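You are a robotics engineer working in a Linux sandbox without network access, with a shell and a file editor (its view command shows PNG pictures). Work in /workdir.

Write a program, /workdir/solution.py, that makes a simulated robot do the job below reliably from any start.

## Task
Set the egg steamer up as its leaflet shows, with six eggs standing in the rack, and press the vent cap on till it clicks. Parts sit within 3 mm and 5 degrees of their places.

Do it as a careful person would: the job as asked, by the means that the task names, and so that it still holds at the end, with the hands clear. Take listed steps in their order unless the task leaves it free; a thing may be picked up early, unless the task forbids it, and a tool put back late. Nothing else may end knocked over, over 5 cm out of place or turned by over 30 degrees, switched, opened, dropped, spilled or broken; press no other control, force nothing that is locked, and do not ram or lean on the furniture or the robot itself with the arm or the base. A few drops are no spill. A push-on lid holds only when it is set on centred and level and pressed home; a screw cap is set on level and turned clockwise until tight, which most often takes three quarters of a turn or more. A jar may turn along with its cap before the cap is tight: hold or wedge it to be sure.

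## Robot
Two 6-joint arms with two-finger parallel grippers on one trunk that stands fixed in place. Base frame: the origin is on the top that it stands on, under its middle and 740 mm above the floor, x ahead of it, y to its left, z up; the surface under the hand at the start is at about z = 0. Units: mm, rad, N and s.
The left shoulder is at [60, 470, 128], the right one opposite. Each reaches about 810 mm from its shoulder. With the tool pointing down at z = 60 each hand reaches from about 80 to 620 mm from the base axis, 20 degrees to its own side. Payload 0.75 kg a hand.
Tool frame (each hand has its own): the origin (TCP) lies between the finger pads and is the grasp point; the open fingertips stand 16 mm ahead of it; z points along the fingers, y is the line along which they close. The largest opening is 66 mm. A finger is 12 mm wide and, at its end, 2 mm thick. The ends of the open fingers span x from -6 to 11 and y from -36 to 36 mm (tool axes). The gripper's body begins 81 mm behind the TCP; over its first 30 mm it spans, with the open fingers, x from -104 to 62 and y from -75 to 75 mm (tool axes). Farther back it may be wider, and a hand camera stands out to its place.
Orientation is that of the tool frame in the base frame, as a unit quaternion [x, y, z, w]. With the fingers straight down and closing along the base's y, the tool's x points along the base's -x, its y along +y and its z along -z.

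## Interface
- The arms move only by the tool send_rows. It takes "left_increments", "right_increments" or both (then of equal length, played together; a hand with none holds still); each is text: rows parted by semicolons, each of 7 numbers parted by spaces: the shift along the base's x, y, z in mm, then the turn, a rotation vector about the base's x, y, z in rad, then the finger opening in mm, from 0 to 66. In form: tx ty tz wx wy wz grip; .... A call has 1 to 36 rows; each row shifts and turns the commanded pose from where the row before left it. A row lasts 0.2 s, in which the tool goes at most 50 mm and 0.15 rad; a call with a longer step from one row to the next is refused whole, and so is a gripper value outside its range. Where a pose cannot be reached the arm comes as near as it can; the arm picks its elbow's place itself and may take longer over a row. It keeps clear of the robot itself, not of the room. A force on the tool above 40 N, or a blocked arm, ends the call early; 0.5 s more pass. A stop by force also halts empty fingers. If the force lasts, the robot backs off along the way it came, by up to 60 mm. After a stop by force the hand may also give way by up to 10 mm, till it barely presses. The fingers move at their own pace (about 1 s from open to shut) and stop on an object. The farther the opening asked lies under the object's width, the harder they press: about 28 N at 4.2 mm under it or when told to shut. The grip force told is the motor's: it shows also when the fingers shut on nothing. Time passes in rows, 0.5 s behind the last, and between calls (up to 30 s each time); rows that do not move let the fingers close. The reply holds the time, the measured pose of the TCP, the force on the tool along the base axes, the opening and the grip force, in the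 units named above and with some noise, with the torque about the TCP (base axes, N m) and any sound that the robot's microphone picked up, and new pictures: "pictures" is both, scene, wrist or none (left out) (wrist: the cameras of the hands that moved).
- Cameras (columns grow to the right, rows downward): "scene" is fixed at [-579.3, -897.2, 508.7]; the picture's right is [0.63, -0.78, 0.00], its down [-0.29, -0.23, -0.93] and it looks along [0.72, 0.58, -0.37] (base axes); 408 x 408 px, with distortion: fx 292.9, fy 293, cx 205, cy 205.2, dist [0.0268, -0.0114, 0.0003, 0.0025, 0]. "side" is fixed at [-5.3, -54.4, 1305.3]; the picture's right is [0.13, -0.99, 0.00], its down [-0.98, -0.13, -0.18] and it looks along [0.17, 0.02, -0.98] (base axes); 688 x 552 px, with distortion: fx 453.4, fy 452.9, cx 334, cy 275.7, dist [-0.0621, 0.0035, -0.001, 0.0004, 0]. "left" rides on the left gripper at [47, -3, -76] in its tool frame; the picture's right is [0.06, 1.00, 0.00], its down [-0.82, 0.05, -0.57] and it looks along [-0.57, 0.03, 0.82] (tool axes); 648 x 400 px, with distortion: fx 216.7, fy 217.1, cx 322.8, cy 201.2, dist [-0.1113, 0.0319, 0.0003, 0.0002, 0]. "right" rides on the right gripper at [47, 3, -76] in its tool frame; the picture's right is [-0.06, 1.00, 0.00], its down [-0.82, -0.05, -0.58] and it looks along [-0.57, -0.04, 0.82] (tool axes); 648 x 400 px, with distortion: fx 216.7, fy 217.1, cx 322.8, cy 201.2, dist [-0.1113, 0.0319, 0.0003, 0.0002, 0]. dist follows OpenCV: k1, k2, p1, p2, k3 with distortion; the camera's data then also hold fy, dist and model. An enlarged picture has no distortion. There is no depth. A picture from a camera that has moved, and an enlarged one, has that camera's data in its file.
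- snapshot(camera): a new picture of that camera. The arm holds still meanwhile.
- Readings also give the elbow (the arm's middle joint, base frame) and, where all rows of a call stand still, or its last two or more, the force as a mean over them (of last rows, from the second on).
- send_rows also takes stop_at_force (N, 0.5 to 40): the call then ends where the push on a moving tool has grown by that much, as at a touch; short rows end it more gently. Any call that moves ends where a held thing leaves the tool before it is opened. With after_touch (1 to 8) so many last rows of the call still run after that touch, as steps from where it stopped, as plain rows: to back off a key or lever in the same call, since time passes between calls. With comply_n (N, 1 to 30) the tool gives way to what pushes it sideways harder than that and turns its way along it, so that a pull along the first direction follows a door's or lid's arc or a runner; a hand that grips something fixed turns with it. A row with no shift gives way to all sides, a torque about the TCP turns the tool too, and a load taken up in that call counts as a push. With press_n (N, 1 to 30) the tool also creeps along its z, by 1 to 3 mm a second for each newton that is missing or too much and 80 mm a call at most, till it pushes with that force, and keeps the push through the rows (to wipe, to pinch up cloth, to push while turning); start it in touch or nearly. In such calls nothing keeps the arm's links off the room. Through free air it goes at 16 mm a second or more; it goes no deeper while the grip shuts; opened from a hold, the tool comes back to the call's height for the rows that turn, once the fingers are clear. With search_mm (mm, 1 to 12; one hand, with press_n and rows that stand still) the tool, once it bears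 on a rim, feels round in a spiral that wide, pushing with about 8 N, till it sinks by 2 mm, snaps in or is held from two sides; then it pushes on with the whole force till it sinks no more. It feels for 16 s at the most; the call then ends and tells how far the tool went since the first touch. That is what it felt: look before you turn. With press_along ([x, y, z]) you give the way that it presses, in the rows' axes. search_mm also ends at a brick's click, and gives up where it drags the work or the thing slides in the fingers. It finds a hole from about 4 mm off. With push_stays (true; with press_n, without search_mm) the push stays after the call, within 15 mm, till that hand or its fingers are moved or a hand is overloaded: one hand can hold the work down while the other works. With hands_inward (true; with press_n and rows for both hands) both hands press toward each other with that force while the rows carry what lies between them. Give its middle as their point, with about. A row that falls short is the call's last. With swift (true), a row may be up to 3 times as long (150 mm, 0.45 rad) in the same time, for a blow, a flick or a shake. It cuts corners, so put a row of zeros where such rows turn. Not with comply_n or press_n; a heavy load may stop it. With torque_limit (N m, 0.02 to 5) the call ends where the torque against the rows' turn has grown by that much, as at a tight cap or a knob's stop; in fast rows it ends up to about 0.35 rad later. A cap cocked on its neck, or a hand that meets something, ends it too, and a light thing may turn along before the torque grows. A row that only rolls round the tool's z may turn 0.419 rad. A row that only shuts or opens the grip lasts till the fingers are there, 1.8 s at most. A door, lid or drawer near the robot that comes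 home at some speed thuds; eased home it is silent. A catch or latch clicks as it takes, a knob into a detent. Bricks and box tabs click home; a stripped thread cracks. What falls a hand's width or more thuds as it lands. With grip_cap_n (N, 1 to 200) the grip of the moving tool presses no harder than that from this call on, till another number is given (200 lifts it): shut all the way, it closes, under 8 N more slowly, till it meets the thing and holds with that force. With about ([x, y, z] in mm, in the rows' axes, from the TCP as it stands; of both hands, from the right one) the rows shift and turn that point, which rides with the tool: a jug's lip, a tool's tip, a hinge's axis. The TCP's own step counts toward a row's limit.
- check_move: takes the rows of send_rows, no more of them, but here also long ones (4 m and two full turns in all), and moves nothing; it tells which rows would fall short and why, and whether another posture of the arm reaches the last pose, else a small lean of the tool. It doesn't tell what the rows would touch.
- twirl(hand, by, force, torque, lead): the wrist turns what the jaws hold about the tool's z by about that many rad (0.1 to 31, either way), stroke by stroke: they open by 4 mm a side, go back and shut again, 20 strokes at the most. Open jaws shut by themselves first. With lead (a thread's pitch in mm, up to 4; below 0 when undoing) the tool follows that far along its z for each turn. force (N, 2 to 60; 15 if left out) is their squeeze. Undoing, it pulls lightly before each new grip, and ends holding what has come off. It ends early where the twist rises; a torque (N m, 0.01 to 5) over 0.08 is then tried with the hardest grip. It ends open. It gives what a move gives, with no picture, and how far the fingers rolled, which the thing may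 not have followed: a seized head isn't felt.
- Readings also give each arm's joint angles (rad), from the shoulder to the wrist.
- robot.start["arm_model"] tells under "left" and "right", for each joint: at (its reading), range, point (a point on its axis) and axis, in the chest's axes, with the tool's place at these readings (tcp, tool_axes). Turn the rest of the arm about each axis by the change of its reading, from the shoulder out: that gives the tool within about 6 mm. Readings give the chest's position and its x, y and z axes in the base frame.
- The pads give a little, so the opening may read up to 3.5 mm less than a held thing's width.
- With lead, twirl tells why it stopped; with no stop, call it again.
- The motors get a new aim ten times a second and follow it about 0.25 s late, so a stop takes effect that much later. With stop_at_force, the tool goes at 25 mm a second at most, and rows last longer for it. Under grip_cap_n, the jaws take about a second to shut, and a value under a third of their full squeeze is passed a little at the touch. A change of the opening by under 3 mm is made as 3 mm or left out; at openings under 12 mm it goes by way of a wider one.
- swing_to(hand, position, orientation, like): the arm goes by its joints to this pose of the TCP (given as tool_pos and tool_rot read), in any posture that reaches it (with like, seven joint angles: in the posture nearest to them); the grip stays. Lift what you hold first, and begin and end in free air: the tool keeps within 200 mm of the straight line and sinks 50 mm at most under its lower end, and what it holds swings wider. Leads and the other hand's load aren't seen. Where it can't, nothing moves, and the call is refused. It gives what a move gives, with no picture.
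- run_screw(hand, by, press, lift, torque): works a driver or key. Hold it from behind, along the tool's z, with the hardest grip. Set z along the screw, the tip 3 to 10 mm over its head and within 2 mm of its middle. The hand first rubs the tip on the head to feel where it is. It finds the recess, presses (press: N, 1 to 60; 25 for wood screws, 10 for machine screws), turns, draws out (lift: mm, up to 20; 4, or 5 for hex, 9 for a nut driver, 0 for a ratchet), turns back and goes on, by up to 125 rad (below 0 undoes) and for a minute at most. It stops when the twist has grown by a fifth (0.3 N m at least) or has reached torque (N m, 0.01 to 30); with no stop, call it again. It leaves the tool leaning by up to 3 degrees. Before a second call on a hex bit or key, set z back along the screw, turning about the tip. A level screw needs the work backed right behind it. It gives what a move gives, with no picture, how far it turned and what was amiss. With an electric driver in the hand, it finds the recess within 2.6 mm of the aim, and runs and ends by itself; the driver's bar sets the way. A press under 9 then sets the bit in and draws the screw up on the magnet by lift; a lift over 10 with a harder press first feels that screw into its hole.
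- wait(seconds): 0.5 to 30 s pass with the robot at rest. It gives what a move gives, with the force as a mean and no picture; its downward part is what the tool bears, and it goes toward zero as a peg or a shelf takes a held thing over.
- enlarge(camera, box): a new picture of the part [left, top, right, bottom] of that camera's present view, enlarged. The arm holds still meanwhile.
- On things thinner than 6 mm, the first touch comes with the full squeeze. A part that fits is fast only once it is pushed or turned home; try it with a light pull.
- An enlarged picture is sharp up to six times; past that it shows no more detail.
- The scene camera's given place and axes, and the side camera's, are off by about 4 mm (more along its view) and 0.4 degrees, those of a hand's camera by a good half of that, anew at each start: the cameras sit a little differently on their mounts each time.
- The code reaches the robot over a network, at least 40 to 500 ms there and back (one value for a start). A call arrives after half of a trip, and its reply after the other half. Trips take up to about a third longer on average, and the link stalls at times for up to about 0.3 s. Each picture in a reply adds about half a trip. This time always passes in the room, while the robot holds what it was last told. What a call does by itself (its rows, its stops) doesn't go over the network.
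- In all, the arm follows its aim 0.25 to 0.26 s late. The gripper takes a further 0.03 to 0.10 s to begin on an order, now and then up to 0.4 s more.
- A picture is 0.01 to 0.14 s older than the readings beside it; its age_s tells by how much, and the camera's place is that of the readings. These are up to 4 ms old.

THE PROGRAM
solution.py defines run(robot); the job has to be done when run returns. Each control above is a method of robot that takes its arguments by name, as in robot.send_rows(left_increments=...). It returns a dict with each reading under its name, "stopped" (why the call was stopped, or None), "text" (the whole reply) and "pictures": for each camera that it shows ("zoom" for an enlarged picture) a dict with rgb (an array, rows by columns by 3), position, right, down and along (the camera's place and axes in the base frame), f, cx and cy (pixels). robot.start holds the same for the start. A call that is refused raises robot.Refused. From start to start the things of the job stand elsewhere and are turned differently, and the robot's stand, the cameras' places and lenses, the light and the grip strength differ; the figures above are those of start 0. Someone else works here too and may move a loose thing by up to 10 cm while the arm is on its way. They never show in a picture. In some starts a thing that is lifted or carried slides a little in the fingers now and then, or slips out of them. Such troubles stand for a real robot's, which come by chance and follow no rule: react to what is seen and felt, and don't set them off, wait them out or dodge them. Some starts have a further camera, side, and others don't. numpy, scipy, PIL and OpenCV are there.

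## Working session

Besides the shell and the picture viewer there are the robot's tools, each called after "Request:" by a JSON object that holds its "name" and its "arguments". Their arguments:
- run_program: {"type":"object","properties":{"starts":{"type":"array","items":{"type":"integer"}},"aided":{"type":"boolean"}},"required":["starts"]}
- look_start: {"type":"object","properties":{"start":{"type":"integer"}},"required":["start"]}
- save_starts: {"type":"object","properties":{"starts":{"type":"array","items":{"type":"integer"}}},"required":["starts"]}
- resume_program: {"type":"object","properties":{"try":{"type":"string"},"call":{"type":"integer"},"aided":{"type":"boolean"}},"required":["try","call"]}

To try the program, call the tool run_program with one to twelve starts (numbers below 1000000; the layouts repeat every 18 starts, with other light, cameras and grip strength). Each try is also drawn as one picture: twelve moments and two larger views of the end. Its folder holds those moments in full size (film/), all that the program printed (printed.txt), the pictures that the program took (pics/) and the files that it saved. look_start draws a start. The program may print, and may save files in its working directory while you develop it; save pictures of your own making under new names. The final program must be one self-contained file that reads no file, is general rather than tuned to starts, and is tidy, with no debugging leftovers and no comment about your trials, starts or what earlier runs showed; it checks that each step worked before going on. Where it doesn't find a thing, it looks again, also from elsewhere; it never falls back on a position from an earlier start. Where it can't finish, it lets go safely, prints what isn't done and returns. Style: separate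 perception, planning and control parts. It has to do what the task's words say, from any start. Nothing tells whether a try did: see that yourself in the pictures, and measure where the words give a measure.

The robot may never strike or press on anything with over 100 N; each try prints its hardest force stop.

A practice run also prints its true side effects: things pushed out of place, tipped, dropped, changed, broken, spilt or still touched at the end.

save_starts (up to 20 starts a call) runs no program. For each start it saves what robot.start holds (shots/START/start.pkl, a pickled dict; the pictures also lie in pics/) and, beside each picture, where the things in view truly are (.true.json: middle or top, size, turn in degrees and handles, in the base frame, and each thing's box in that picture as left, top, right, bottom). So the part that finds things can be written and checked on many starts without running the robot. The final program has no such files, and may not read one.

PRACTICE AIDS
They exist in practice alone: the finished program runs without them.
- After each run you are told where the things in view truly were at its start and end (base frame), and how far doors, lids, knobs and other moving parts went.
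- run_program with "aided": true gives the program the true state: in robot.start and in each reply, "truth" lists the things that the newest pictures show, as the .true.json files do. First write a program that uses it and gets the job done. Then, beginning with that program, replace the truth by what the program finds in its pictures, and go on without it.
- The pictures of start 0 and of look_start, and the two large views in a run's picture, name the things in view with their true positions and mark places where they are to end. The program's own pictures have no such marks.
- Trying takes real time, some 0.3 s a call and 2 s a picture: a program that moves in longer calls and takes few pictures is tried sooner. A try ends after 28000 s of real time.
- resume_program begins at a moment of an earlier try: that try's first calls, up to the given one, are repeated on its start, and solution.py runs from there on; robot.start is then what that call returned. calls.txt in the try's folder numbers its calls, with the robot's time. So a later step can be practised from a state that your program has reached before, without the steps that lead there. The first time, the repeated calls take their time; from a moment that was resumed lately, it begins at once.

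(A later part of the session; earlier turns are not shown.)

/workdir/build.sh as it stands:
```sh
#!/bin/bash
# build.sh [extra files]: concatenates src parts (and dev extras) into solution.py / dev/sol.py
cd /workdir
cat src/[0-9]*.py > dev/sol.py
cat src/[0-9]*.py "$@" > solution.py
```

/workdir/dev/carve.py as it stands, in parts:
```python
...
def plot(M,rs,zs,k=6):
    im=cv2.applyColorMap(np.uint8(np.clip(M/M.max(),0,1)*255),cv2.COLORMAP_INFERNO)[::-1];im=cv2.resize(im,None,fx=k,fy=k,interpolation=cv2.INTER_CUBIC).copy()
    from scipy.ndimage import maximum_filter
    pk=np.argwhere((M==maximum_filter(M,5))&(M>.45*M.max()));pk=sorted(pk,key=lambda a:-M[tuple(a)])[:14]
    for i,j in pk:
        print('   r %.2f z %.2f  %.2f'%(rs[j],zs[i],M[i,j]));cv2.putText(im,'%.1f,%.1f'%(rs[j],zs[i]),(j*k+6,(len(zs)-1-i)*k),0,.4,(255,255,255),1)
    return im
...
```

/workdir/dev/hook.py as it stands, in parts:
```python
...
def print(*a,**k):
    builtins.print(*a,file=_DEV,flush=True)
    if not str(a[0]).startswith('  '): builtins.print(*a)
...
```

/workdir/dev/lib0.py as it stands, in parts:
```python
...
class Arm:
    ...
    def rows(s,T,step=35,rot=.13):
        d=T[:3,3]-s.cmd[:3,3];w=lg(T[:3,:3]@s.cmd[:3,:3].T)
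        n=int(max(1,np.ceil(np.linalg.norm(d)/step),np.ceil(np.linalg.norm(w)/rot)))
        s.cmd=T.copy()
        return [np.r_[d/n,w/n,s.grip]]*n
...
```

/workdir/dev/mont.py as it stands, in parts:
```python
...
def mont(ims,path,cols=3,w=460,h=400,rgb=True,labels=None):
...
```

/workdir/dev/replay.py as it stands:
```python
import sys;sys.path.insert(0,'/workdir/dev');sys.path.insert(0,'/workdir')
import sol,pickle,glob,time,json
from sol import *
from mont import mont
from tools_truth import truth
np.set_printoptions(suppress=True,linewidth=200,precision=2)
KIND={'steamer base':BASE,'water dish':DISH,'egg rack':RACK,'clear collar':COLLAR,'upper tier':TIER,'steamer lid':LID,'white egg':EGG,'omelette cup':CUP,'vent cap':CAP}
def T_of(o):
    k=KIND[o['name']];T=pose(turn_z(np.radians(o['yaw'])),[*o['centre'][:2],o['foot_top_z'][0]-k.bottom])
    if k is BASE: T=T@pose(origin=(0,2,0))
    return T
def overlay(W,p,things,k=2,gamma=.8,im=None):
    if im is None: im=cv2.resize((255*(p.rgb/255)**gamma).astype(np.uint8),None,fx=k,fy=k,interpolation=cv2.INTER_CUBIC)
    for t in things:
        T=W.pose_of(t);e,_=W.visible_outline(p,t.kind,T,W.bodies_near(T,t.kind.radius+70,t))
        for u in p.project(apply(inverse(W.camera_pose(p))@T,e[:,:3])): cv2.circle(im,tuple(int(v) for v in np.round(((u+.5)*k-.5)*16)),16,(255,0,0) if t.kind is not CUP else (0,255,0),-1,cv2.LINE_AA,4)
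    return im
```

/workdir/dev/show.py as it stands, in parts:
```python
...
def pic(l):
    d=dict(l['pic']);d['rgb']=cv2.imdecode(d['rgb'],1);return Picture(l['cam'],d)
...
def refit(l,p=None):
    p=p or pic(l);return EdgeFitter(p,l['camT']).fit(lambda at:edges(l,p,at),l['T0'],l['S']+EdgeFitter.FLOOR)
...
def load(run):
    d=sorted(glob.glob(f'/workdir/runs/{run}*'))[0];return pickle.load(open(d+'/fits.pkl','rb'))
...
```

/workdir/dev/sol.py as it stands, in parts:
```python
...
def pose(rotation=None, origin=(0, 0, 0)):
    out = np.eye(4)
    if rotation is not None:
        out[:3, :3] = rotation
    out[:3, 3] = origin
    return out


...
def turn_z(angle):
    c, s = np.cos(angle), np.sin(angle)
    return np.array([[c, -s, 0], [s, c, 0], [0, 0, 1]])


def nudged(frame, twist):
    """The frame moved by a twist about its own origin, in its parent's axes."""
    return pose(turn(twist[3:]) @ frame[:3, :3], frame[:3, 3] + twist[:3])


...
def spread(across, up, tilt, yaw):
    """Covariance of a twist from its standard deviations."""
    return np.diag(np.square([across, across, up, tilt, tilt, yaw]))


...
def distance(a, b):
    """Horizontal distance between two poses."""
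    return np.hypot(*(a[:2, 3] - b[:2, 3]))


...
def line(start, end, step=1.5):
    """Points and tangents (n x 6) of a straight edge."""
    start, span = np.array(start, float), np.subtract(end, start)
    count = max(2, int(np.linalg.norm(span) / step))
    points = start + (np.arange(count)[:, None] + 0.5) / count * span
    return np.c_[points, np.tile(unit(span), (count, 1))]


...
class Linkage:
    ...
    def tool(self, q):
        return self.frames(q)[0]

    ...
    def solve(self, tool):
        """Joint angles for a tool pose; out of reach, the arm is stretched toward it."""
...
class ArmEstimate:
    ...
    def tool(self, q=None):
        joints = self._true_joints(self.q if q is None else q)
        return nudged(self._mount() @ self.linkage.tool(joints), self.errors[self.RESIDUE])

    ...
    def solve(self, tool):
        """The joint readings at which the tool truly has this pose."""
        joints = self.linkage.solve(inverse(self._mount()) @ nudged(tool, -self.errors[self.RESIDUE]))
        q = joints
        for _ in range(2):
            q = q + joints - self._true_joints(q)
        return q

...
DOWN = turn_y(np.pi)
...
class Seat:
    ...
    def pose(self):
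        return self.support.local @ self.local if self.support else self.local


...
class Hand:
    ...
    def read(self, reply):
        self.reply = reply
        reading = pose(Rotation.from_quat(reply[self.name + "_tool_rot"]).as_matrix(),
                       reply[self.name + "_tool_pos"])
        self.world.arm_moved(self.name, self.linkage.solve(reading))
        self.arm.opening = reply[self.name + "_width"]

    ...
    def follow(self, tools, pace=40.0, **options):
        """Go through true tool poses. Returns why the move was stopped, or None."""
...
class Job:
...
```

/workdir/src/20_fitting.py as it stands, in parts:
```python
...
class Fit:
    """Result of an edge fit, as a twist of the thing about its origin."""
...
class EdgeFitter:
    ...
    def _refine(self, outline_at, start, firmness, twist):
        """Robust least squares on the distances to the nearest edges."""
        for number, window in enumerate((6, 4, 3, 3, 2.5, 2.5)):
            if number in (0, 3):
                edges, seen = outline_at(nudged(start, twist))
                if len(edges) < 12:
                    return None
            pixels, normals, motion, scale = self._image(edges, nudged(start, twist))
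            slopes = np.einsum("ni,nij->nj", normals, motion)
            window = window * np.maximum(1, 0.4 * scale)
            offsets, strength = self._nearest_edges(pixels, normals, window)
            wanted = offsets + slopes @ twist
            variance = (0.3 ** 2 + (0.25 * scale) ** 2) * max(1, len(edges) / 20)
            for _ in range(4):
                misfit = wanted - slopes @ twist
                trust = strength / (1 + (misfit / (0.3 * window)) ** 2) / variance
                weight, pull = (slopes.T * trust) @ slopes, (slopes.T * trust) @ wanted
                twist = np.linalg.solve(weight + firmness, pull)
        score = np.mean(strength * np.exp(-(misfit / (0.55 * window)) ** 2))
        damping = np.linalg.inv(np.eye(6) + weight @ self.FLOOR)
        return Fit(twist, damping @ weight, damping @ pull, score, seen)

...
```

View /workdir/tmp/m0.png

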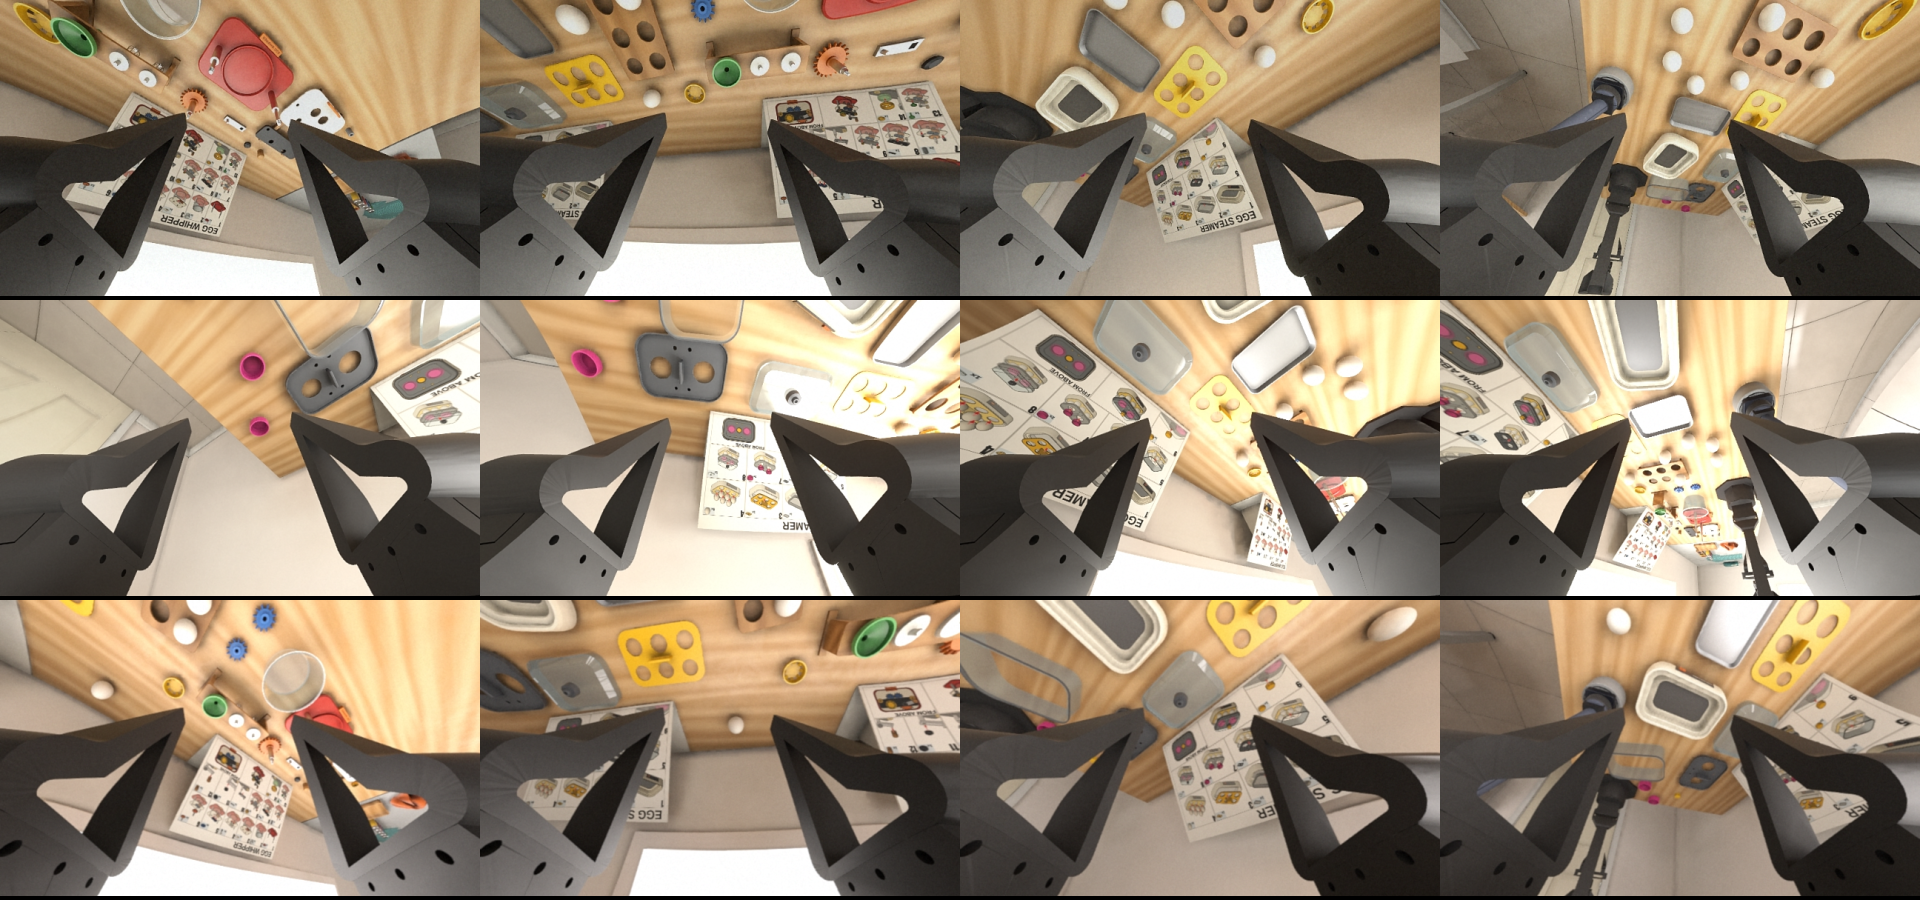

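```bash
cd /workdir && python3 - <<'EOF'
s=open('src/20_fitting.py').read()
s=s.replace('''        score = np.mean(strength * np.exp(-(misfit / (0.55 * window)) ** 2))
''','''        matched = strength * np.exp(-(misfit / (0.55 * window)) ** 2)
        spanned = normals.T @ normals + 0.02 * len(edges) * np.eye(2)
        weakest = np.linalg.eigvals(np.linalg.solve(spanned, (normals.T * matched) @ normals)).real.min()
        score = matched.mean()
        self.weakest = weakest
''').replace('''        return Fit(twist, damping @ weight, damping @ pull, score, seen)''','''        f = Fit(twist, damping @ weight, damping @ pull, score, seen); f.weakest = weakest
        return f''')
open('dev/fit_exp.py','w').write(s)
EOF
cat > tmp/w1.py <<'EOF'
import sys;sys.path.insert(0,'/workdir/dev')
import show;from show import *
exec(open('/workdir/dev/fit_exp.py').read());show.EdgeFitter=EdgeFitter
from multiprocessing import Pool
L=[l for r in('012','010') for l in load(r) if l['cam']!='side' and not l['held'] and not l['seated'] and l['T'] is not None and l['score']>.45 and np.linalg.norm(l['camT'][:3,3]-l['T'][:3,3])<260 and l['T'][2,3]<40]
def one(l):
    p=pic(l);rng=np.random.default_rng(l['n']);l=dict(l);T=l['T'];l['S']=l['S']+spread(1,.1,.001,.01);f=refit(l,p);out=[]
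    for i in range(8):
        a=rng.choice([0,np.pi/2,np.pi,-np.pi/2,rng.uniform(0,7)])+rng.normal()*.05;d=rng.uniform(12,65)
        l['T0']=T@pose(origin=(d*np.cos(a),d*np.sin(a),0));g=refit(l,p)
        if g and distance(nudged(l['T0'],g.twist),T)>4: out.append((g.score,g.weakest))
    return l['kind'],l['n'],f.score,f.weakest,f.seen,np.max(out,0)
for r in sorted(Pool(2).map(one,L),key=lambda r:r[0]):
    if r[0]!='egg' or r[1]%3==0: print(r[0],r[1],'%.2f %.2f seen %.2f'%r[2:5],'false max',r[5])
EOF
OMP_NUM_THREADS=1 python3 tmp/w1.py
python3 - <<'EOF'
import pickle,numpy as np
np.set_printoptions(suppress=True,precision=1,linewidth=200)
M=pickle.load(open('/workdir/runs/012_start3/moves.pkl','rb'))
for m in M[9:62]: print(m['h'][0],'%.0f'%m['t'],'way',m['way'][:3],'err',m['err'][:3],'dq',(m['goal']-m['q0'])*1e3,'eq',(m['q']-m['goal'])*1e3,'sl',((m['c']-m['q'])*1e3)[1:3]) if np.linalg.norm(m['way'][:3])<60 else None
EOF
```

```text
clear collar 57 0.73 0.56 seen 0.50 false max [0.62 0.19]
clear collar 58 0.78 0.54 seen 0.37 false max [0.7  0.31]
clear collar 62 0.74 0.68 seen 0.49 false max [0.56 0.35]
egg 18 0.96 0.90 seen 1.00 false max [0.32 0.14]
egg 24 0.97 0.92 seen 1.00 false max [0.22 0.11]
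egg 30 0.97 0.92 seen 1.00 false max [0.16 0.09]
egg 36 0.98 0.94 seen 1.00 false max [0.18 0.09]
egg 42 0.98 0.94 seen 1.00 false max [0.75 0.5 ]
egg 48 0.92 0.84 seen 1.00 false max [0.24 0.11]
egg rack 12 0.90 0.86 seen 0.87 false max [0.42 0.35]
lid 81 0.78 0.72 seen 0.75 false max [0.28 0.13]
lid 82 0.83 0.78 seen 0.68 false max [0.34 0.17]
omelette cup 69 0.95 0.90 seen 1.00 false max [0.24 0.17]
omelette cup 70 0.95 0.91 seen 1.00 false max [0.16 0.11]
omelette cup 75 0.92 0.87 seen 1.00 false max [0.16 0.08]
omelette cup 76 0.92 0.87 seen 1.00 false max [0.18 0.09]
steamer base 9 0.50 0.11 seen 0.25 false max [0.36 0.12]
steamer base 10 0.64 0.19 seen 0.12 false max [0.49 0.12]
steamer base 11 0.61 0.56 seen 0.58 false max [0.4  0.32]
steamer base 15 0.76 0.36 seen 0.15 false max [0.56 0.2 ]
steamer base 16 0.65 0.38 seen 0.17 false max [0.7  0.51]
steamer base 17 0.69 0.64 seen 0.33 false max [0.61 0.5 ]
steamer base 60 0.58 0.30 seen 0.24 false max [0.55 0.39]
steamer base 61 0.61 0.27 seen 0.14 false max [0.54 0.24]
steamer base 62 0.60 0.45 seen 0.33 false max [0.56 0.37]
upper tier 63 0.81 0.72 seen 0.88 false max [0.35 0.21]
upper tier 64 0.78 0.72 seen 0.63 false max [0.15 0.08]
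vent cap 87 0.71 0.57 seen 0.78 false max [0.25 0.15]
vent cap 88 0.71 0.59 seen 0.78 false max [0.15 0.14]
water dish 6 0.73 0.57 seen 0.88 false max [0.52 0.14]
water dish 7 0.64 0.44 seen 0.58 false max [0.61 0.21]
water dish 11 0.73 0.68 seen 0.91 false max [0.6  0.45]
water dish 3 0.83 0.78 seen 0.61 false max [0.83 0.79]
l 45 way [-0.2  0.2 -2.8] err [ 0.6 -0.5  0.3] dq [  3.6   9.2   1.6 -12.5  -5.7  18.6] eq [ 2.4 -1.   1.9 -8.1 -7.1 15.2] sl [13.1 20.9]
l 49 way [-0.  0. 35.] err [-1.2  1.4 -2.5] dq [  0.2 -95.9 -51.4  31.9 145.6 -37.6] eq [ 0.9  5.1  3.  -0.8  1.9  0.4] sl [-11.    5.9]
l 57 way [  2.4   4.9 -27.6] err [ 1.2  1.5 -0.6] dq [ -8.   22.2  62.4  40.4 -55.6 -64.7] eq [  5.2  -7.4  13.8  -5.3 -11.8   0.9] sl [13.8 -7.1]
l 59 way [-1.2 -1.8 -7.4] err [-0.  -0.9 -2.2] dq [-4.2 16.9 -3.9  3.  -5.8 -3.3] eq [ 0.4  8.7 -8.  -2.3  3.4 -1.3] sl [  5.2 -11.1]
l 60 way [0.  0.9 2.2] err [ 0.3  0.  -1.2] dq [-0.4 -8.7  8.   2.3 -3.4  1.3] eq [-2.2  1.5  2.9  7.3 -3.4 -1.3] sl [-25.5  -2. ]
l 62 way [-0.3 -0.  -4.8] err [-1.8  1.2 -0.8] dq [  2.2   4.3   7.4  -6.7 -12.   -3.3] eq [-1.7 -4.2 10.  -3.2 -3.4 -7.4] sl [  7.9 -12. ]
l 64 way [ 1.8 -1.2  0.8] err [-0.9  0.2  0.3] dq [  1.7   4.2 -10.    3.2   3.4   7.4] eq [-0.9  0.1 -1.3 -2.2  4.1  7.9] sl [  7.8 -22.7]
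l 68 way [-0. -0. 25.] err [ 1.1 -3.1  2.2] dq [  0.  -21.6 -46.8  -2.1  65.7  19.1] eq [  0.2   8.6 -22.8   0.8   9.6   2.4] sl [-29.9   0.1]
l 69 way [-1.1  3.1 42.8] err [ 0.9 -0.2 -0.4] dq [ -0.2 -30.5 -89.8  -1.2 119.6  34.7] eq [ 2.4  1.1 -1.1 -2.  -1.8 -0.6] sl [-30.9   1.1]
l 77 way [  2.8  -3.2 -46.2] err [-0.6  0.4  0.1] dq [  -1.6   56.8   74.9   -4.5 -149.4   -0.8] eq [ 2.  -2.9  4.4 -4.7 -2.3  2.5] sl [ 6.1 12.4]
l 79 way [  0.6  -0.4 -26.1] err [ 0.  -0.6 -0. ] dq [ -2.1  41.7  28.4   4.7 -69.2  -2.4] eq [-2.3  2.7 -4.4  3.   4.8  2.8] sl [ 3.6 16.8]
l 83 way [ 0.  0. 35.] err [ 0.9 -0.7 -2.9] dq [  0.1 -51.2 -45.5  -0.1  96.5   0.4] eq [ 0.1  7.6 -2.  -1.5 -5.  -0.5] sl [-30.5   6.7]
l 91 way [ -1.7   1.5 -50.1] err [-0.7  1.1  1. ] dq [  -1.3   10.6  149.    -1.1 -155.8    9.1] eq [ 1.  -8.5 11.7 -3.4 -6.3  4.4] sl [-0.7  4.9]
l 94 way [ 1.2 -1.1 -8.4] err [0.5 0.5 2.4] dq [ -0.2  14.3   2.9   3.8 -14.7  -4. ] eq [-1.  -7.6  5.4  5.8 -3.5  4.3] sl [ 6.9 -0.6]
l 95 way [-0.5 -0.5 -2.4] err [-0.2 -0.5 -0.8] dq [ 0.9  7.6 -5.3 -5.8  3.4 -4.3] eq [-0.3  3.9 -4.3 -1.3  3.  -2.4] sl [ 3.1 -8.3]
l 96 way [ 0.2  0.5 -5.3] err [-0.5  0.4 -1.4] dq [  0.3   0.7  16.7   1.3 -19.8   2.3] eq [-1.1 -0.2  5.1  1.2 -3.7 -3.3] sl [ 2.6 -1.5]
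l 98 way [ 0.5 -0.4  1.4] err [-0.  -1.2  2.3] dq [ 1.1  0.2 -5.1 -1.2  3.7  3.3] eq [ -0.8   3.  -13.   -0.6  10.7   2.8] sl [-0.5 -0.6]
l 99 way [ 0.   1.2 -2.3] err [-0.8 -0.2 -2.4] dq [  0.7  -3.   13.    0.6 -10.7  -2.9] eq [-0.9  4.9 -0.5 -2.  -0.  -2.5] sl [-31.1  11.8]
l 103 way [-0.  0. 25.] err [-0.9  0.9 -1.2] dq [ -0.  -16.9 -54.3  -0.   71.2   0.1] eq [-0.4 -1.4  6.5 -1.1 -1.3 -1.3] sl [-29.6  -6.8]
l 105 way [ 0.9 -0.9 46.1] err [ 1.8 -2.6  3.5] dq [   0.4   -9.9 -136.9    1.1  142.9    1.5] eq [  0.4   6.  -22.2   1.6   6.1  -2.9] sl [-35.5  14.9]
l 113 way [  6.   -4.4 -43.8] err [0.5 0.9 1.4] dq [   1.3  111.8   47.7   -0.3 -147.5   -1.1] eq [ 3.8 -4.2 -0.9 -0.8  4.  10.8] sl [28.3 -2.1]
l 115 way [ -0.4  -0.8 -27.3] err [ 0.3 -0.2 -0.1] dq [  -3.2   63.2   39.     0.4 -101.3  -10. ] eq [ 1.2  0.6 -0.5 -1.8 -1.1  6.4] sl [27.8 -1.6]
l 120 way [-0. -0. 35.] err [ 0.8 -0.9 -1.4] dq [ -0.  -78.4 -52.3   0.5 130.6  -0.8] eq [ -3.7  11.2  -7.2   5.2   3.8 -11.9] sl [-4.  -6.5]
l 127 way [  3.    4.3 -43.9] err [-0.3  1.7  0.6] dq [  16.4   14.3  122.9  -20.2 -135.4   34.7] eq [-0.7 -5.8  8.2  3.7 -1.  -1.3] sl [ 12.6 -12.4]
l 130 way [ 0.3 -1.7 -8.5] err [1.2 0.9 1.4] dq [ -0.7  11.6   8.8   0.1 -23.   -0.7] eq [ 4.3  1.2 -6.8 -3.5 10.4  5.2] sl [11.5 -5.6]
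l 131 way [-1.2 -0.9 -1.4] err [ 1.3  1.4 -2.3] dq [ -4.3  -1.1   6.8   3.5 -10.4  -5.2] eq [ 2.8  0.4  7.3  1.6 -6.2  3.1] sl [-17.9 -12.8]
l 133 way [-1.3 -1.4  2.3] err [ 0.2  0.6 -1. ] dq [-2.8 -0.4 -7.3 -1.6  6.2 -3.1] eq [ 1.1 -2.2  7.4 -0.5 -7.1  1.7] sl [-15.2 -32.3]
l 135 way [-0.2 -0.6 -5. ] err [-1.5 -1.7  2.6] dq [-1.1  7.7  3.6  0.5 -9.3 -1.7] eq [-2.3 -1.9 -5.5 -4.5  3.  -2.7] sl [ 12.9 -14.8]
l 136 way [ 1.5  1.7 -2.6] err [-1.3 -0.2 -1.7] dq [ 2.3  1.9  5.5  4.5 -3.   2.7] eq [-0.9  0.5  5.1 -4.1 -5.5  0.8] sl [ 12.4 -19.9]
l 138 way [1.3 0.2 1.7] err [1.4 0.1 2.9] dq [ 0.9 -0.5 -5.1  4.1  5.5 -0.8] eq [  0.9   0.9 -11.4   4.5  12.7   4.4] sl [ 12.  -20.4]
l 142 way [-0. -0. 25.] err [ 0.7 -0.2 -1. ] dq [  0.  -19.4 -51.   -0.   70.4   0.2] eq [ 2.7  2.7 -1.1 -4.3 -1.1 -1.7] sl [-19.2 -19.3]
l 143 way [-0.7  0.2 46. ] err [ 0.5 -0.   1.9] dq [  -2.7  -20.3 -119.2    4.3  139.1    2. ] eq [ 1.6 -2.1 -2.7 -1.7  1.4 -1.6] sl [-17.1 -16.6]
l 151 way [ -1.    1.4 -51.2] err [-1.6  3.1 -1.2] dq [ -17.    98.1  111.    21.7 -206.1  -25.7] eq [ 9.5 -7.1 11.4 -8.5 -1.6 13.1] sl [25.5  6.4]
l 152 way [ 1.6 -3.1  1.2] err [-0.7 -0.4  0.4] dq [ -9.5   7.1 -11.4   8.5   1.6 -13.1] eq [-7.6  2.1 -3.3  5.6  6.4 -7.7] sl [23.5 -2.3]
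l 154 way [  1.1   0.5 -26.6] err [0.  0.4 0.7] dq [   9.5   69.    47.2   -6.3 -121.3    9.9] eq [ 2.8 -6.7  3.7 -2.6 -2.9  9.3] sl [30.3  6. ]
l 159 way [-0. -0. 35.] err [-0.7 -0.5 -0.4] dq [ -0.1 -92.  -60.6   0.5 152.5  -0.8] eq [-5.   0.7  0.9  1.5 -1.6 -7.7] sl [11.5 -7. ]
l 167 way [  2.3   5.4 -43.4] err [-2.9  1.2 -7. ] dq [  14.    -2.4  149.2  -15.  -143.5   32.4] eq [-3.1  5.5 13.6 -1.7 -5.3 -0.3] sl [ 15.8 -18.5]
l 168 way [ 2.9 -1.2  7. ] err [ 1.1  0.1 -2.6] dq [  3.1  -5.5 -13.6   1.7   5.3   0.3] eq [ 2.8  5.3 -0.7 -2.6 -2.5 10. ] sl [-19.2 -29.8]
l 171 way [-1.1 -0.  -5.1] err [0.9 0.5 0.7] dq [ -2.6  -5.7  27.6   2.4 -29.7 -10.4] eq [ 2.6  1.3 -4.7 -1.5  5.5 10.2] sl [-20.5 -13.1]
l 172 way [-0.9 -0.5 -0.7] err [ 0.1 -0.2 -0.6] dq [ -2.6  -1.3   4.7   1.5  -5.5 -10.2] eq [-2.3 -1.9  5.6  6.5 -7.3 -8.1] sl [-18.5 -18.7]
l 173 way [-0.1  0.2  0.6] err [-1.3 -0.5  1.2] dq [ 2.3  1.9 -5.6 -6.5  7.3  8.1] eq [-1.5 -1.2 -1.8 -2.8  3.6  4.1] sl [ 12.3 -28.8]
l 174 way [ 1.3  0.5 -1.2] err [ 1.1 -0.1  1.2] dq [ 1.5  1.2  1.8  2.8 -3.6 -4.1] eq [ 2.7 -0.1 -3.7 -2.3  1.6  2.2] sl [ 12.5 -13.1]
l 176 way [-1.1  0.1 -7.2] err [ 0.4  1.1 -0. ] dq [ -2.7   4.5  16.1   2.4 -18.4  -2.5] eq [ 0.6 -1.9  3.5  2.8 -0.2 -2.4] sl [ 14.4 -16.6]
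l 177 way [-0.4 -1.1  0. ] err [-0.6 -0.8 -0. ] dq [-0.6  1.9 -3.5 -2.8  0.2  2.4] eq [-1.3  1.4 -2.6 -1.2  0.5  2.3] sl [ 12.9 -26. ]
l 179 way [0.6 0.8 0. ] err [-0.6 -0.6 -0.9] dq [ 1.3 -1.4  2.6  1.2 -0.5 -2.3] eq [-1.1  1.4  0.6 -1.2 -2.6 -1.4] sl [-18.1 -14.7]
l 183 way [-0. -0. 25.] err [ 0.7 -1.4  1.1] dq [  0.  -15.8 -55.7  -0.2  71.5   1.2] eq [ 0.1  2.5 -8.2 -0.6  1.3 -1. ] sl [-20.6 -18.5]
```

```bash
cd /workdir && python3 - <<'EOF'
import pickle,numpy as np
import matplotlib;matplotlib.use('Agg');import matplotlib.pyplot as P
np.set_printoptions(suppress=True,precision=1,linewidth=200)
M=[m for r in('012','010') for m in pickle.load(open(f'/workdir/runs/{r}_start3/moves.pkl','rb'))]
fig,ax=P.subplots(2,6,figsize=(20,8))
for j in range(6):
    A=[]
    for a,b in zip(M,M[1:]):
        if a['h']!=b['h'] or np.linalg.norm(b['way'][:3])>12 or b['stop'] or a['stop']: continue
        A.append(((b['c']-b['c0'])[j]*1e3,(b['q']-b['q0'])[j]*1e3,np.sign((a['c']-a['c0'])[j])==np.sign((b['c']-b['c0'])[j]),(b['goal']-b['q0'])[j]*1e3))
    A=np.array(A);s=A[:,2]>0
    ax[0,j].plot(A[s,0],A[s,1],'b.');ax[0,j].plot(A[~s,0],A[~s,1],'r.');ax[0,j].grid();ax[0,j].axline((0,0),slope=1,lw=.5);ax[0,j].set_title('j%d dq vs dc'%j)
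    ax[1,j].plot(A[s,3],A[s,1],'b.');ax[1,j].plot(A[~s,3],A[~s,1],'r.');ax[1,j].grid();ax[1,j].axline((0,0),slope=1,lw=.5);ax[1,j].set_title('dq vs wanted')
P.tight_layout();P.savefig('/workdir/tmp/m0.png',dpi=90)
EOF
```

```text
Traceback (most recent call last):
  File "<stdin>", line 2, in <module>
ModuleNotFoundError: No module named 'matplotlib'
```

View /workdir/tmp/m0.png

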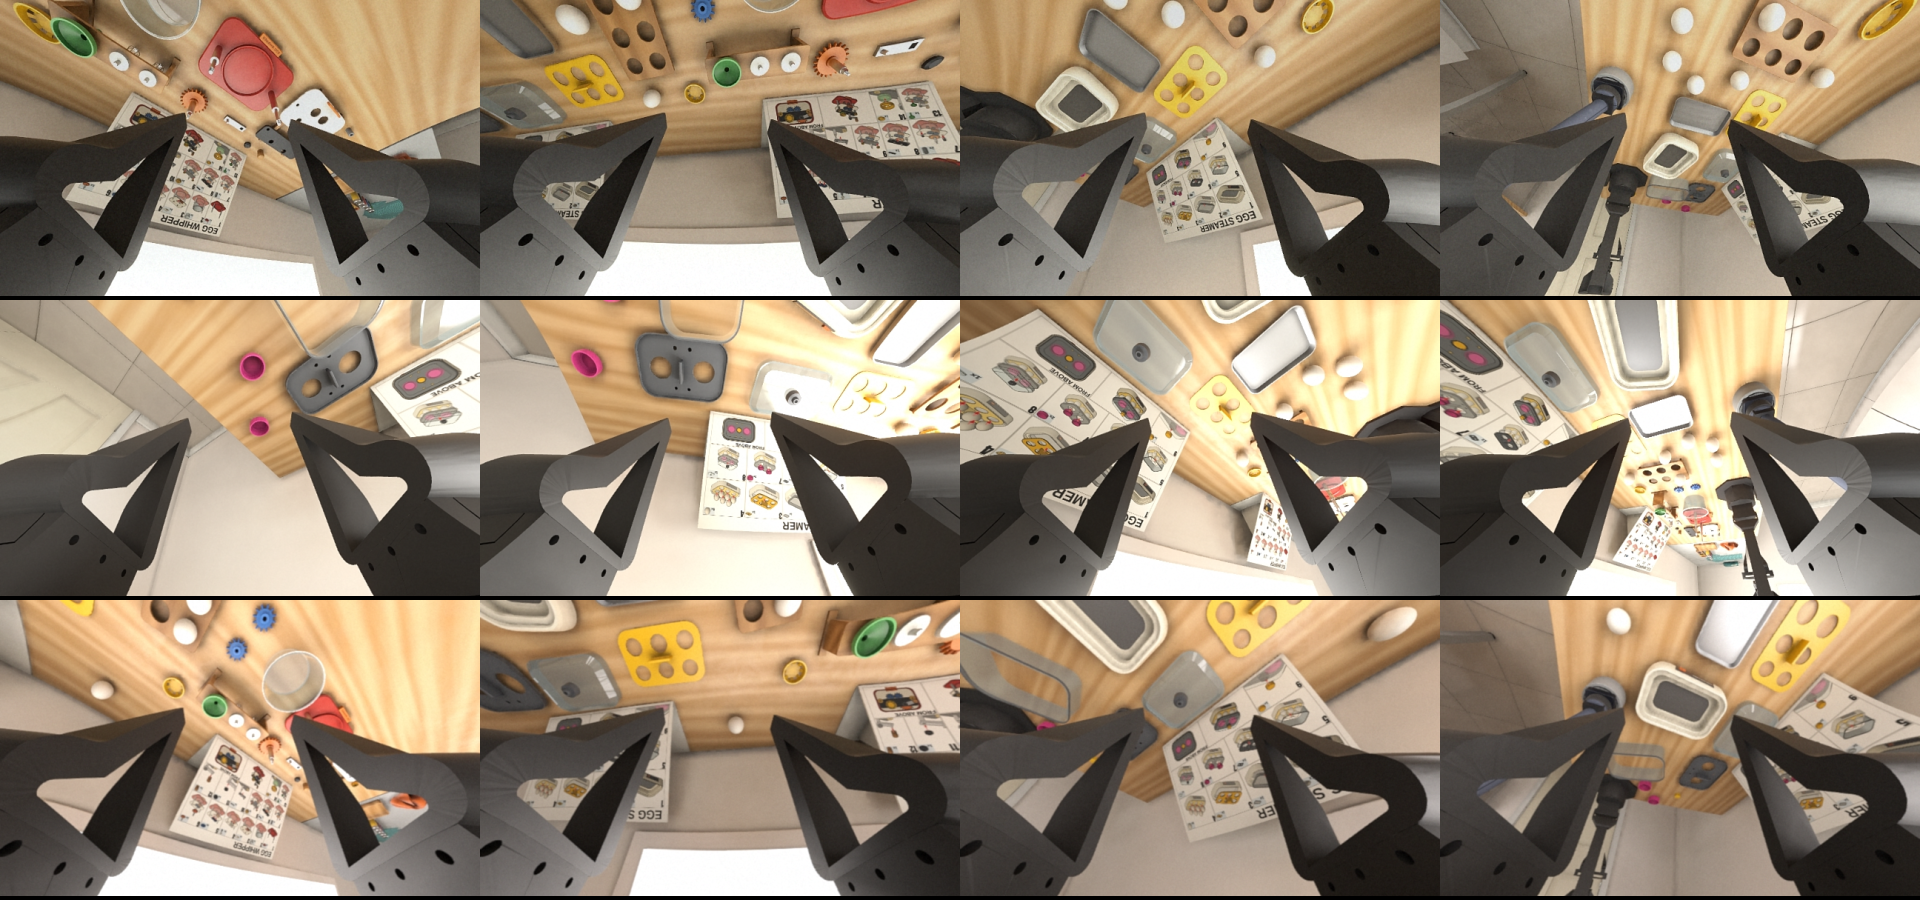

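```bash
cd /workdir && cat > dev/plot.py <<'EOF'
import cv2,numpy as np
def scatter(series,lim,title='',n=300,step=10):
    im=np.full((n,n,3),255,np.uint8);f=lambda x,y:(int(n/2+x/lim*n/2),int(n/2-y/lim*n/2))
    for g in np.arange(-(lim//step)*step,lim+1,step):
        c=(120,)*3 if g==0 else (225,)*3;cv2.line(im,f(g,-lim),f(g,lim),c);cv2.line(im,f(-lim,g),f(lim,g),c)
    cv2.line(im,f(-lim,-lim),f(lim,lim),(200,200,200))
    for (X,Y),c in zip(series,[(0,0,255),(255,0,0),(0,160,0)]):
        for x,y in zip(X,Y): cv2.circle(im,f(x,y),2,c,-1)
    cv2.putText(im,title,(4,14),0,.45,(0,0,0));return im
EOF
cat > tmp/m1.py <<'EOF'
import pickle,numpy as np,sys,glob;sys.path.insert(0,'/workdir/dev')
from plot import *;from mont import mont
np.set_printoptions(suppress=True,precision=1,linewidth=200)
M=[m for r in sys.argv[1:] for f in glob.glob(f'/workdir/runs/{r}*/moves.pkl') for m in pickle.load(open(f,'rb'))]
a1=[];a2=[]
for j in range(6):
    A=[]
    for a,b in zip(M,M[1:]):
        if a['h']!=b['h'] or np.linalg.norm(b['way'][:3])>12 or b['stop'] or a['stop']: continue
        A.append(((b['c']-b['c0'])[j]*1e3,(b['q']-b['q0'])[j]*1e3,np.sign((a['c']-a['c0'])[j])==np.sign((b['c']-b['c0'])[j]),(b['goal']-b['q0'])[j]*1e3))
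    A=np.array(A);s=A[:,2]>0;lim=40 if j in(1,2) else 25
    a1.append(scatter([A[s][:,[0,1]].T,A[~s][:,[0,1]].T],lim,'j%d dq vs dc (blue same dir)'%j));a2.append(scatter([A[s][:,[3,1]].T,A[~s][:,[3,1]].T],lim,'dq vs wanted'))
    z=np.abs(A[:,0])<.3
    print(j,'same',np.mean((A[s,1]-A[s,0])*np.sign(A[s,0])).round(1),np.std(A[s,1]-A[s,0]).round(1),'flip',np.mean((A[~s,1]-A[~s,0])*np.sign(A[~s,0])).round(1),np.std((A[~s,1]-A[~s,0])*np.sign(A[~s,0])).round(1),'still',A[z,1])
mont(a1+a2,'/workdir/tmp/m0.png',6,300,300)
EOF
python3 tmp/m1.py 010 012
```

```text
0 same 1.1 2.6 flip -2.5 2.3 still [-2.6 -1.2 -0.8  0.3 -0.1  3.6 -1.9  2.6  1.8  2.8  1.8 -0.2  0.3  0.2 -0.3  0.5  0.2  0.3  2.3 -0.4  1.7 -0.1 -3.   1.5  0.5  0.5 -1.4 -0.6]
1 same 1.6 3.8 flip -27.2 10.5 still [ 0.5  3.1 -2.6  0.4 -3.6  2.5]
2 same 2.1 5.8 flip -8.5 9.0 still [ 1.3  0.6  9.8 -4.5  1.7 -3.6]
3 same 2.8 4.4 flip -3.5 3.5 still [-1.4 -3.4 -4.   1.2 -0.1 -4.2  1.  -5.4  0.2 -4.4  0.8  2.   1.7 -2.4 -3.3 -4.4  3.9  2.  -1.5]
4 same 2.7 6.1 flip -3.1 6.7 still [ 0.7 -3.1  0.1 -2.  -2.6]
5 same 2.2 4.7 flip -2.7 3.8 still [ 4.5 10.3 -8.6  1.3  6.6  3.8  1.1  0.  -1.2  5.1 -1.7  7. ]
```

View /workdir/tmp/m0.png

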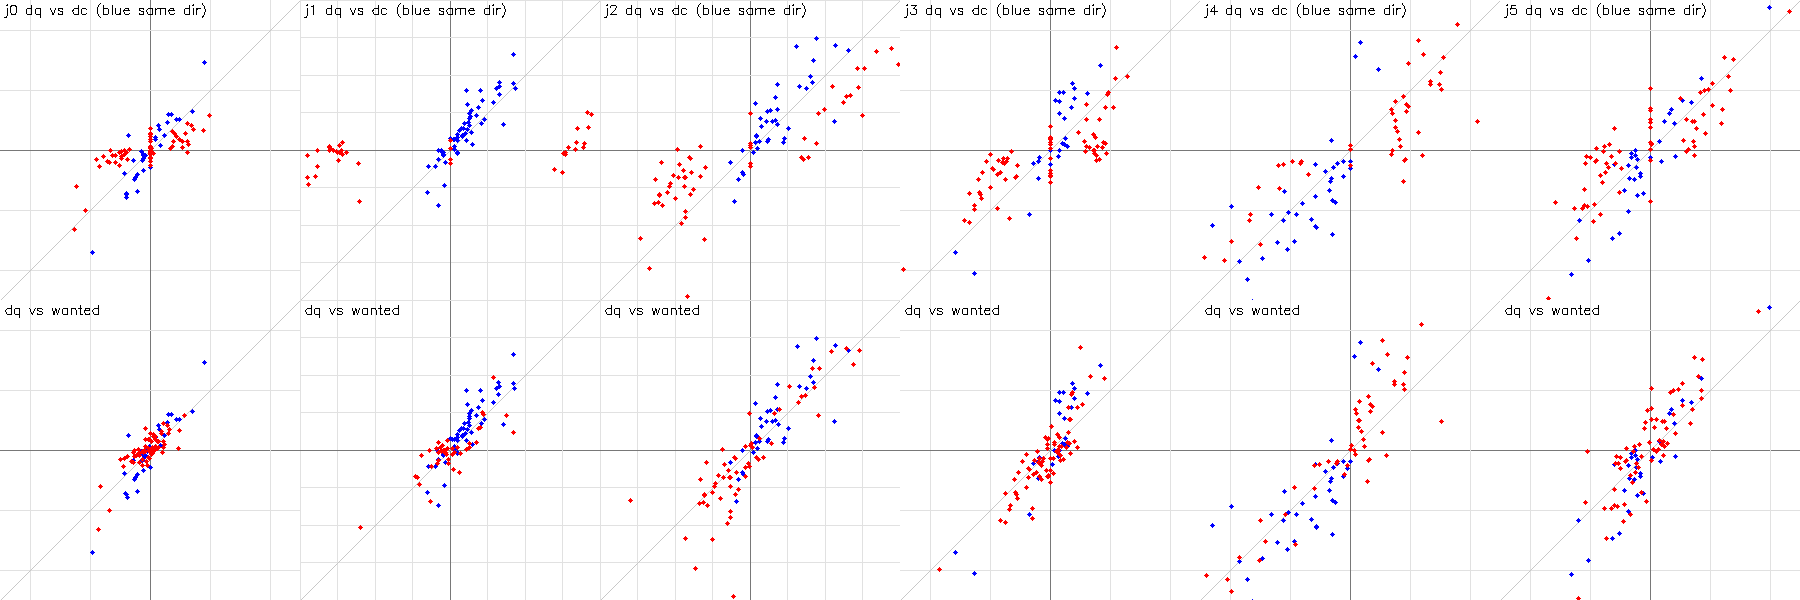

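```bash
cd /workdir && cat > dev/noise.py <<'EOF'


def run(robot):
    np.set_printoptions(suppress=True,linewidth=200,precision=1)
    J=Job(robot);h=J.hands['left'];A=h.arm
    h.follow([pose(turn_z(-1.1)@DOWN,(260,50,200)),pose(turn_z(-1.1)@DOWN,(260,50,150))])
    def call(rows,**k):
        h.read(robot.send_rows(left_increments=rows,**k));return A.q*1e3
    def series(name,rows,n,**k):
        q0=A.q*1e3;Q=np.array([q0]+[call(rows if isinstance(rows,str) else rows[i%len(rows)],**k) for i in range(n)])
        P=np.array([A.linkage.tool(q/1e3)[:3,3] for q in Q]);print(name)
        for j in(0,2,5): print('  j%d'%j,(Q[1:,j]-q0[j]))
        for j in range(3): print('  '+'xyz'[j],P[1:,j]-P[0,j])
    series('zero','0 0 0 0 0 0 66',5)
    series('tiny','0.01 0 0 0 0 0 66',10)
    series('0.3 in x','0.3 0 0 0 0 0 66',14)
    series('0.3 in x + 2 still','0.3 0 0 0 0 0 66;0 0 0 0 0 0 66;0 0 0 0 0 0 66',10)
    series('there and back','3 0 0 0 0 0 66;-3 0 0 0 0 0 66',10)
    series('fingers',['0 0 0 0 0 0 40','0 0 0 0 0 0 66'],4)
    series('0.3 in x, stop_at_force','0.3 0 0 0 0 0 66',10,stop_at_force=30)
    print(h.reply['text'][:600])
EOF
./build.sh dev/noise.py
```

```text
(no output)
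```

Request:
{"name": "run_program", "arguments": {"starts": [3], "aided": true}}

```text
start 3: the program ran to its end; ended at 74 s after 64 calls; force stops 1, the hardest at 40 N; side effects: none; picture: runs/014_start3/film.png
truly, at the start (base frame, mm): steamer base middle [283.0, 0.0, 26.0], turned -90.0 degrees; water dish middle [260.0, 190.0, 10.0], turned 178.0 degrees; egg rack middle [446.0, 257.0, 17.0], turned -91.0 degrees; clear collar middle [248.0, -240.0, 30.0], turned 74.0 degrees; upper tier middle [434.0, -246.0, 18.0], turned -89.0 degrees; omelette cup middle [107.0, -337.0, 13.0], turned 95.0 degrees; omelette cup middle [313.0, -444.0, 13.0], turned 70.0 degrees; steamer lid middle [455.0, 0.0, 32.0], turned -90.0 degrees; white egg middle [295.0, 464.0, 36.0], turned 2.0 degrees; white egg middle [354.0, 466.0, 36.0], turned 2.0 degrees; white egg middle [529.0, 426.0, 28.0], turned -26.0 degrees; white egg middle [279.0, 294.0, 28.0], turned 87.0 degrees; white egg middle [105.0, 274.0, 28.0], turned -37.0 degrees; white egg middle [201.0, 298.0, 28.0], turned -159.0 degrees; vent cap middle [300.0, -523.0, 8.0], turned -33.0 degrees; steamer leaflet middle [639.0, 0.0, 133.0], turned -90.0 degrees
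truly, at the end (base frame, mm): steamer base middle [283.0, 0.0, 26.0], turned -90.0 degrees; water dish middle [260.0, 190.0, 10.0], turned 178.0 degrees; egg rack middle [446.0, 257.0, 17.0], turned -91.0 degrees; clear collar middle [248.0, -240.0, 30.0], turned 74.0 degrees; upper tier middle [434.0, -246.0, 18.0], turned -89.0 degrees; omelette cup middle [107.0, -337.0, 13.0], turned 95.0 degrees; omelette cup middle [313.0, -444.0, 13.0], turned 70.0 degrees; steamer lid middle [455.0, 0.0, 32.0], turned -90.0 degrees; white egg middle [295.0, 464.0, 36.0], turned 2.0 degrees; white egg middle [354.0, 466.0, 36.0], turned 2.0 degrees; white egg middle [529.0, 426.0, 28.0], turned -26.0 degrees; white egg middle [279.0, 294.0, 28.0], turned 87.0 degrees; white egg middle [105.0, 274.0, 28.0], turned -37.0 degrees; white egg middle [201.0, 298.0, 28.0], turned -159.0 degrees; vent cap middle [300.0, -523.0, 8.0], turned -33.0 degrees; steamer leaflet middle [639.0, 0.0, 133.0], turned -90.0 degrees
0.5 1.  1.  0.5 0.9 0.9 0.9]
  j2 [-0.1 -1.7 -3.1 -0.4 -1.7 -2.3 -0.9 -1.5 -2.1 -2.4]
  j5 [ 0.7  0.5  0.4  0.7 -0.7 -0.7 -3.9 -3.5 -3.5 -3.5]
  x [ 0.  -0.  -0.  -0.   0.2  0.2  0.2  0.4  0.4  0.4]
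  y [-0.1 -0.3 -0.4 -0.4 -0.3 -0.3 -0.3 -0.3 -0.3 -0.3]
  z [0.3 0.5 0.8 1.  1.4 1.6 1.8 1.8 2.  2.1]
0.3 in x
  j0 [ 0.2 -0.6 -0.6 -0.4 -0.2  0.4  1.3  1.3  1.8  1.7  2.3  3.   2.4  2.4]
  j2 [-0.9  1.7  1.4  0.8  0.4 -0.4  0.3 -0.3 -0.7 -1.8 -3.4 -2.8 -6.1 -6.4]
  j5 [ 0.2 -0.7 -0.7 -0.5 -0.2  0.3  1.3  1.3  4.5  4.4  4.9  5.7  6.7  6.7]
  x [ 0.1 -0.2 -0.2 -0.1 -0.   0.3  0.4  0.4  0.6  0.6  1.2  1.5  1.6  1.6]
  y [0.  0.2 0.2 0.2 0.3 0.3 0.3 0.3 0.4 0.3 0.3 0.2 0.1 0.1]
  z [0.2 0.6 0.7 0.8 1.  1.  1.1 1.3 1.4 1.6 2.2 2.6 3.  3.1]
0.3 in x + 2 still
  j0 [1.6 3.1 3.7 4.1 4.3 4.8 4.9 4.6 5.4 6.1]
  j2 [  0.   -3.1  -4.6  -2.3  -3.7  -4.1  -5.2  -2.8 -13.2 -14.3]
  j5 [4.4 5.9 6.5 6.9 7.2 7.7 7.8 7.4 8.1 8.8]
  x [0.4 1.2 1.5 1.6 1.8 2.  2.1 2.1 2.8 3.1]
  y [ 0.1 -0.1 -0.1 -0.1 -0.2 -0.1 -0.2 -0.  -0.5 -0.4]
  z [0.2 1.2 1.4 1.6 1.7 1.8 1.9 2.1 4.  4.2]
there and back
  j0 [5.7 5.8 5.7 5.8 5.6 5.2 5.5 5.5 5.5 5.5]
  j2 [-1.6 -0.8 -1.3 -2.4 -2.6 -4.3 -4.4 -4.1 -3.8 -3.5]
  j5 [5.7 5.8 5.7 5.8 5.7 5.2 5.5 5.5 5.5 5.5]
  x [2.4 2.4 2.4 2.5 2.5 2.7 2.8 2.8 2.8 2.8]
  y [0.9 1.  0.9 0.8 0.7 0.4 0.5 0.5 0.5 0.5]
  z [0.7 0.6 0.6 0.7 0.6 1.1 1.2 1.1 1.  0.9]
fingers
  j0 [-0.2 -0.2  0.2 -0. ]
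  j2 [ 0.3  0.3 -2.2 -1.9]
  j5 [-0.2 -0.2  0.2  0. ]
  x [-0.1 -0.1 -0.1 -0.2]
  y [-0.  -0.  -0.1 -0.1]
  z [-0. -0. -0. -0.]
0.3 in x, stop_at_force
  j0 [ 0.   0.   0.   0.  -0.2 -0.1 -0.1  0.7  0.8  0.7]
  j2 [ 0.   0.   0.3  0.   0.6 -0.5 -0.5 -0.4 -0.7 -1.5]
  j5 [ 0.   0.   0.   0.  -0.2 -0.1 -0.1  2.5  0.8  0.7]
  x [ 0.   0.   0.   0.  -0.1  0.   0.   0.3  0.4  0.4]
  y [ 0.   0.   0.   0.   0.  -0.1 -0.1  0.1  0.1  0. ]
  z [ 0.   0.  -0.1  0.  -0.1  0.   0.   0.   0.   0.1]
t: 73.8
left_tool_pos: [303.8, 66.3, 175.7]
left_tool_rot: [0.435, 0.9, -0.013, 0.014]
left_contact_force: [-2.9, 4.0, -1.5]
left_torque: [-0.03, -0.05, 0.03]
left_width: 65.9
left_grasp_force: 0.0
left_joint angles: [1.025, 0.372, 0.0, 1.236, 0.007, 1.497, 0.122]
left_elbow: [145.0, 330.0, 386.1]
right_tool_pos: [352.9, -111.0, 215.2]
right_tool_rot: [0.005, 1.0, -0.028, -0.012]
right_contact_force: [-0.4, -1.0, -1.1]
right_torque: [-0.03, -0.02, 0.02]
right_width: 65.9
right_grasp_force: 0.1
right_joint angles: [0.894, 0.424, 0.0, 1.023, -0.016, 1.756, 0.899]
right_elbow: [171.0, -332.1, 377
```

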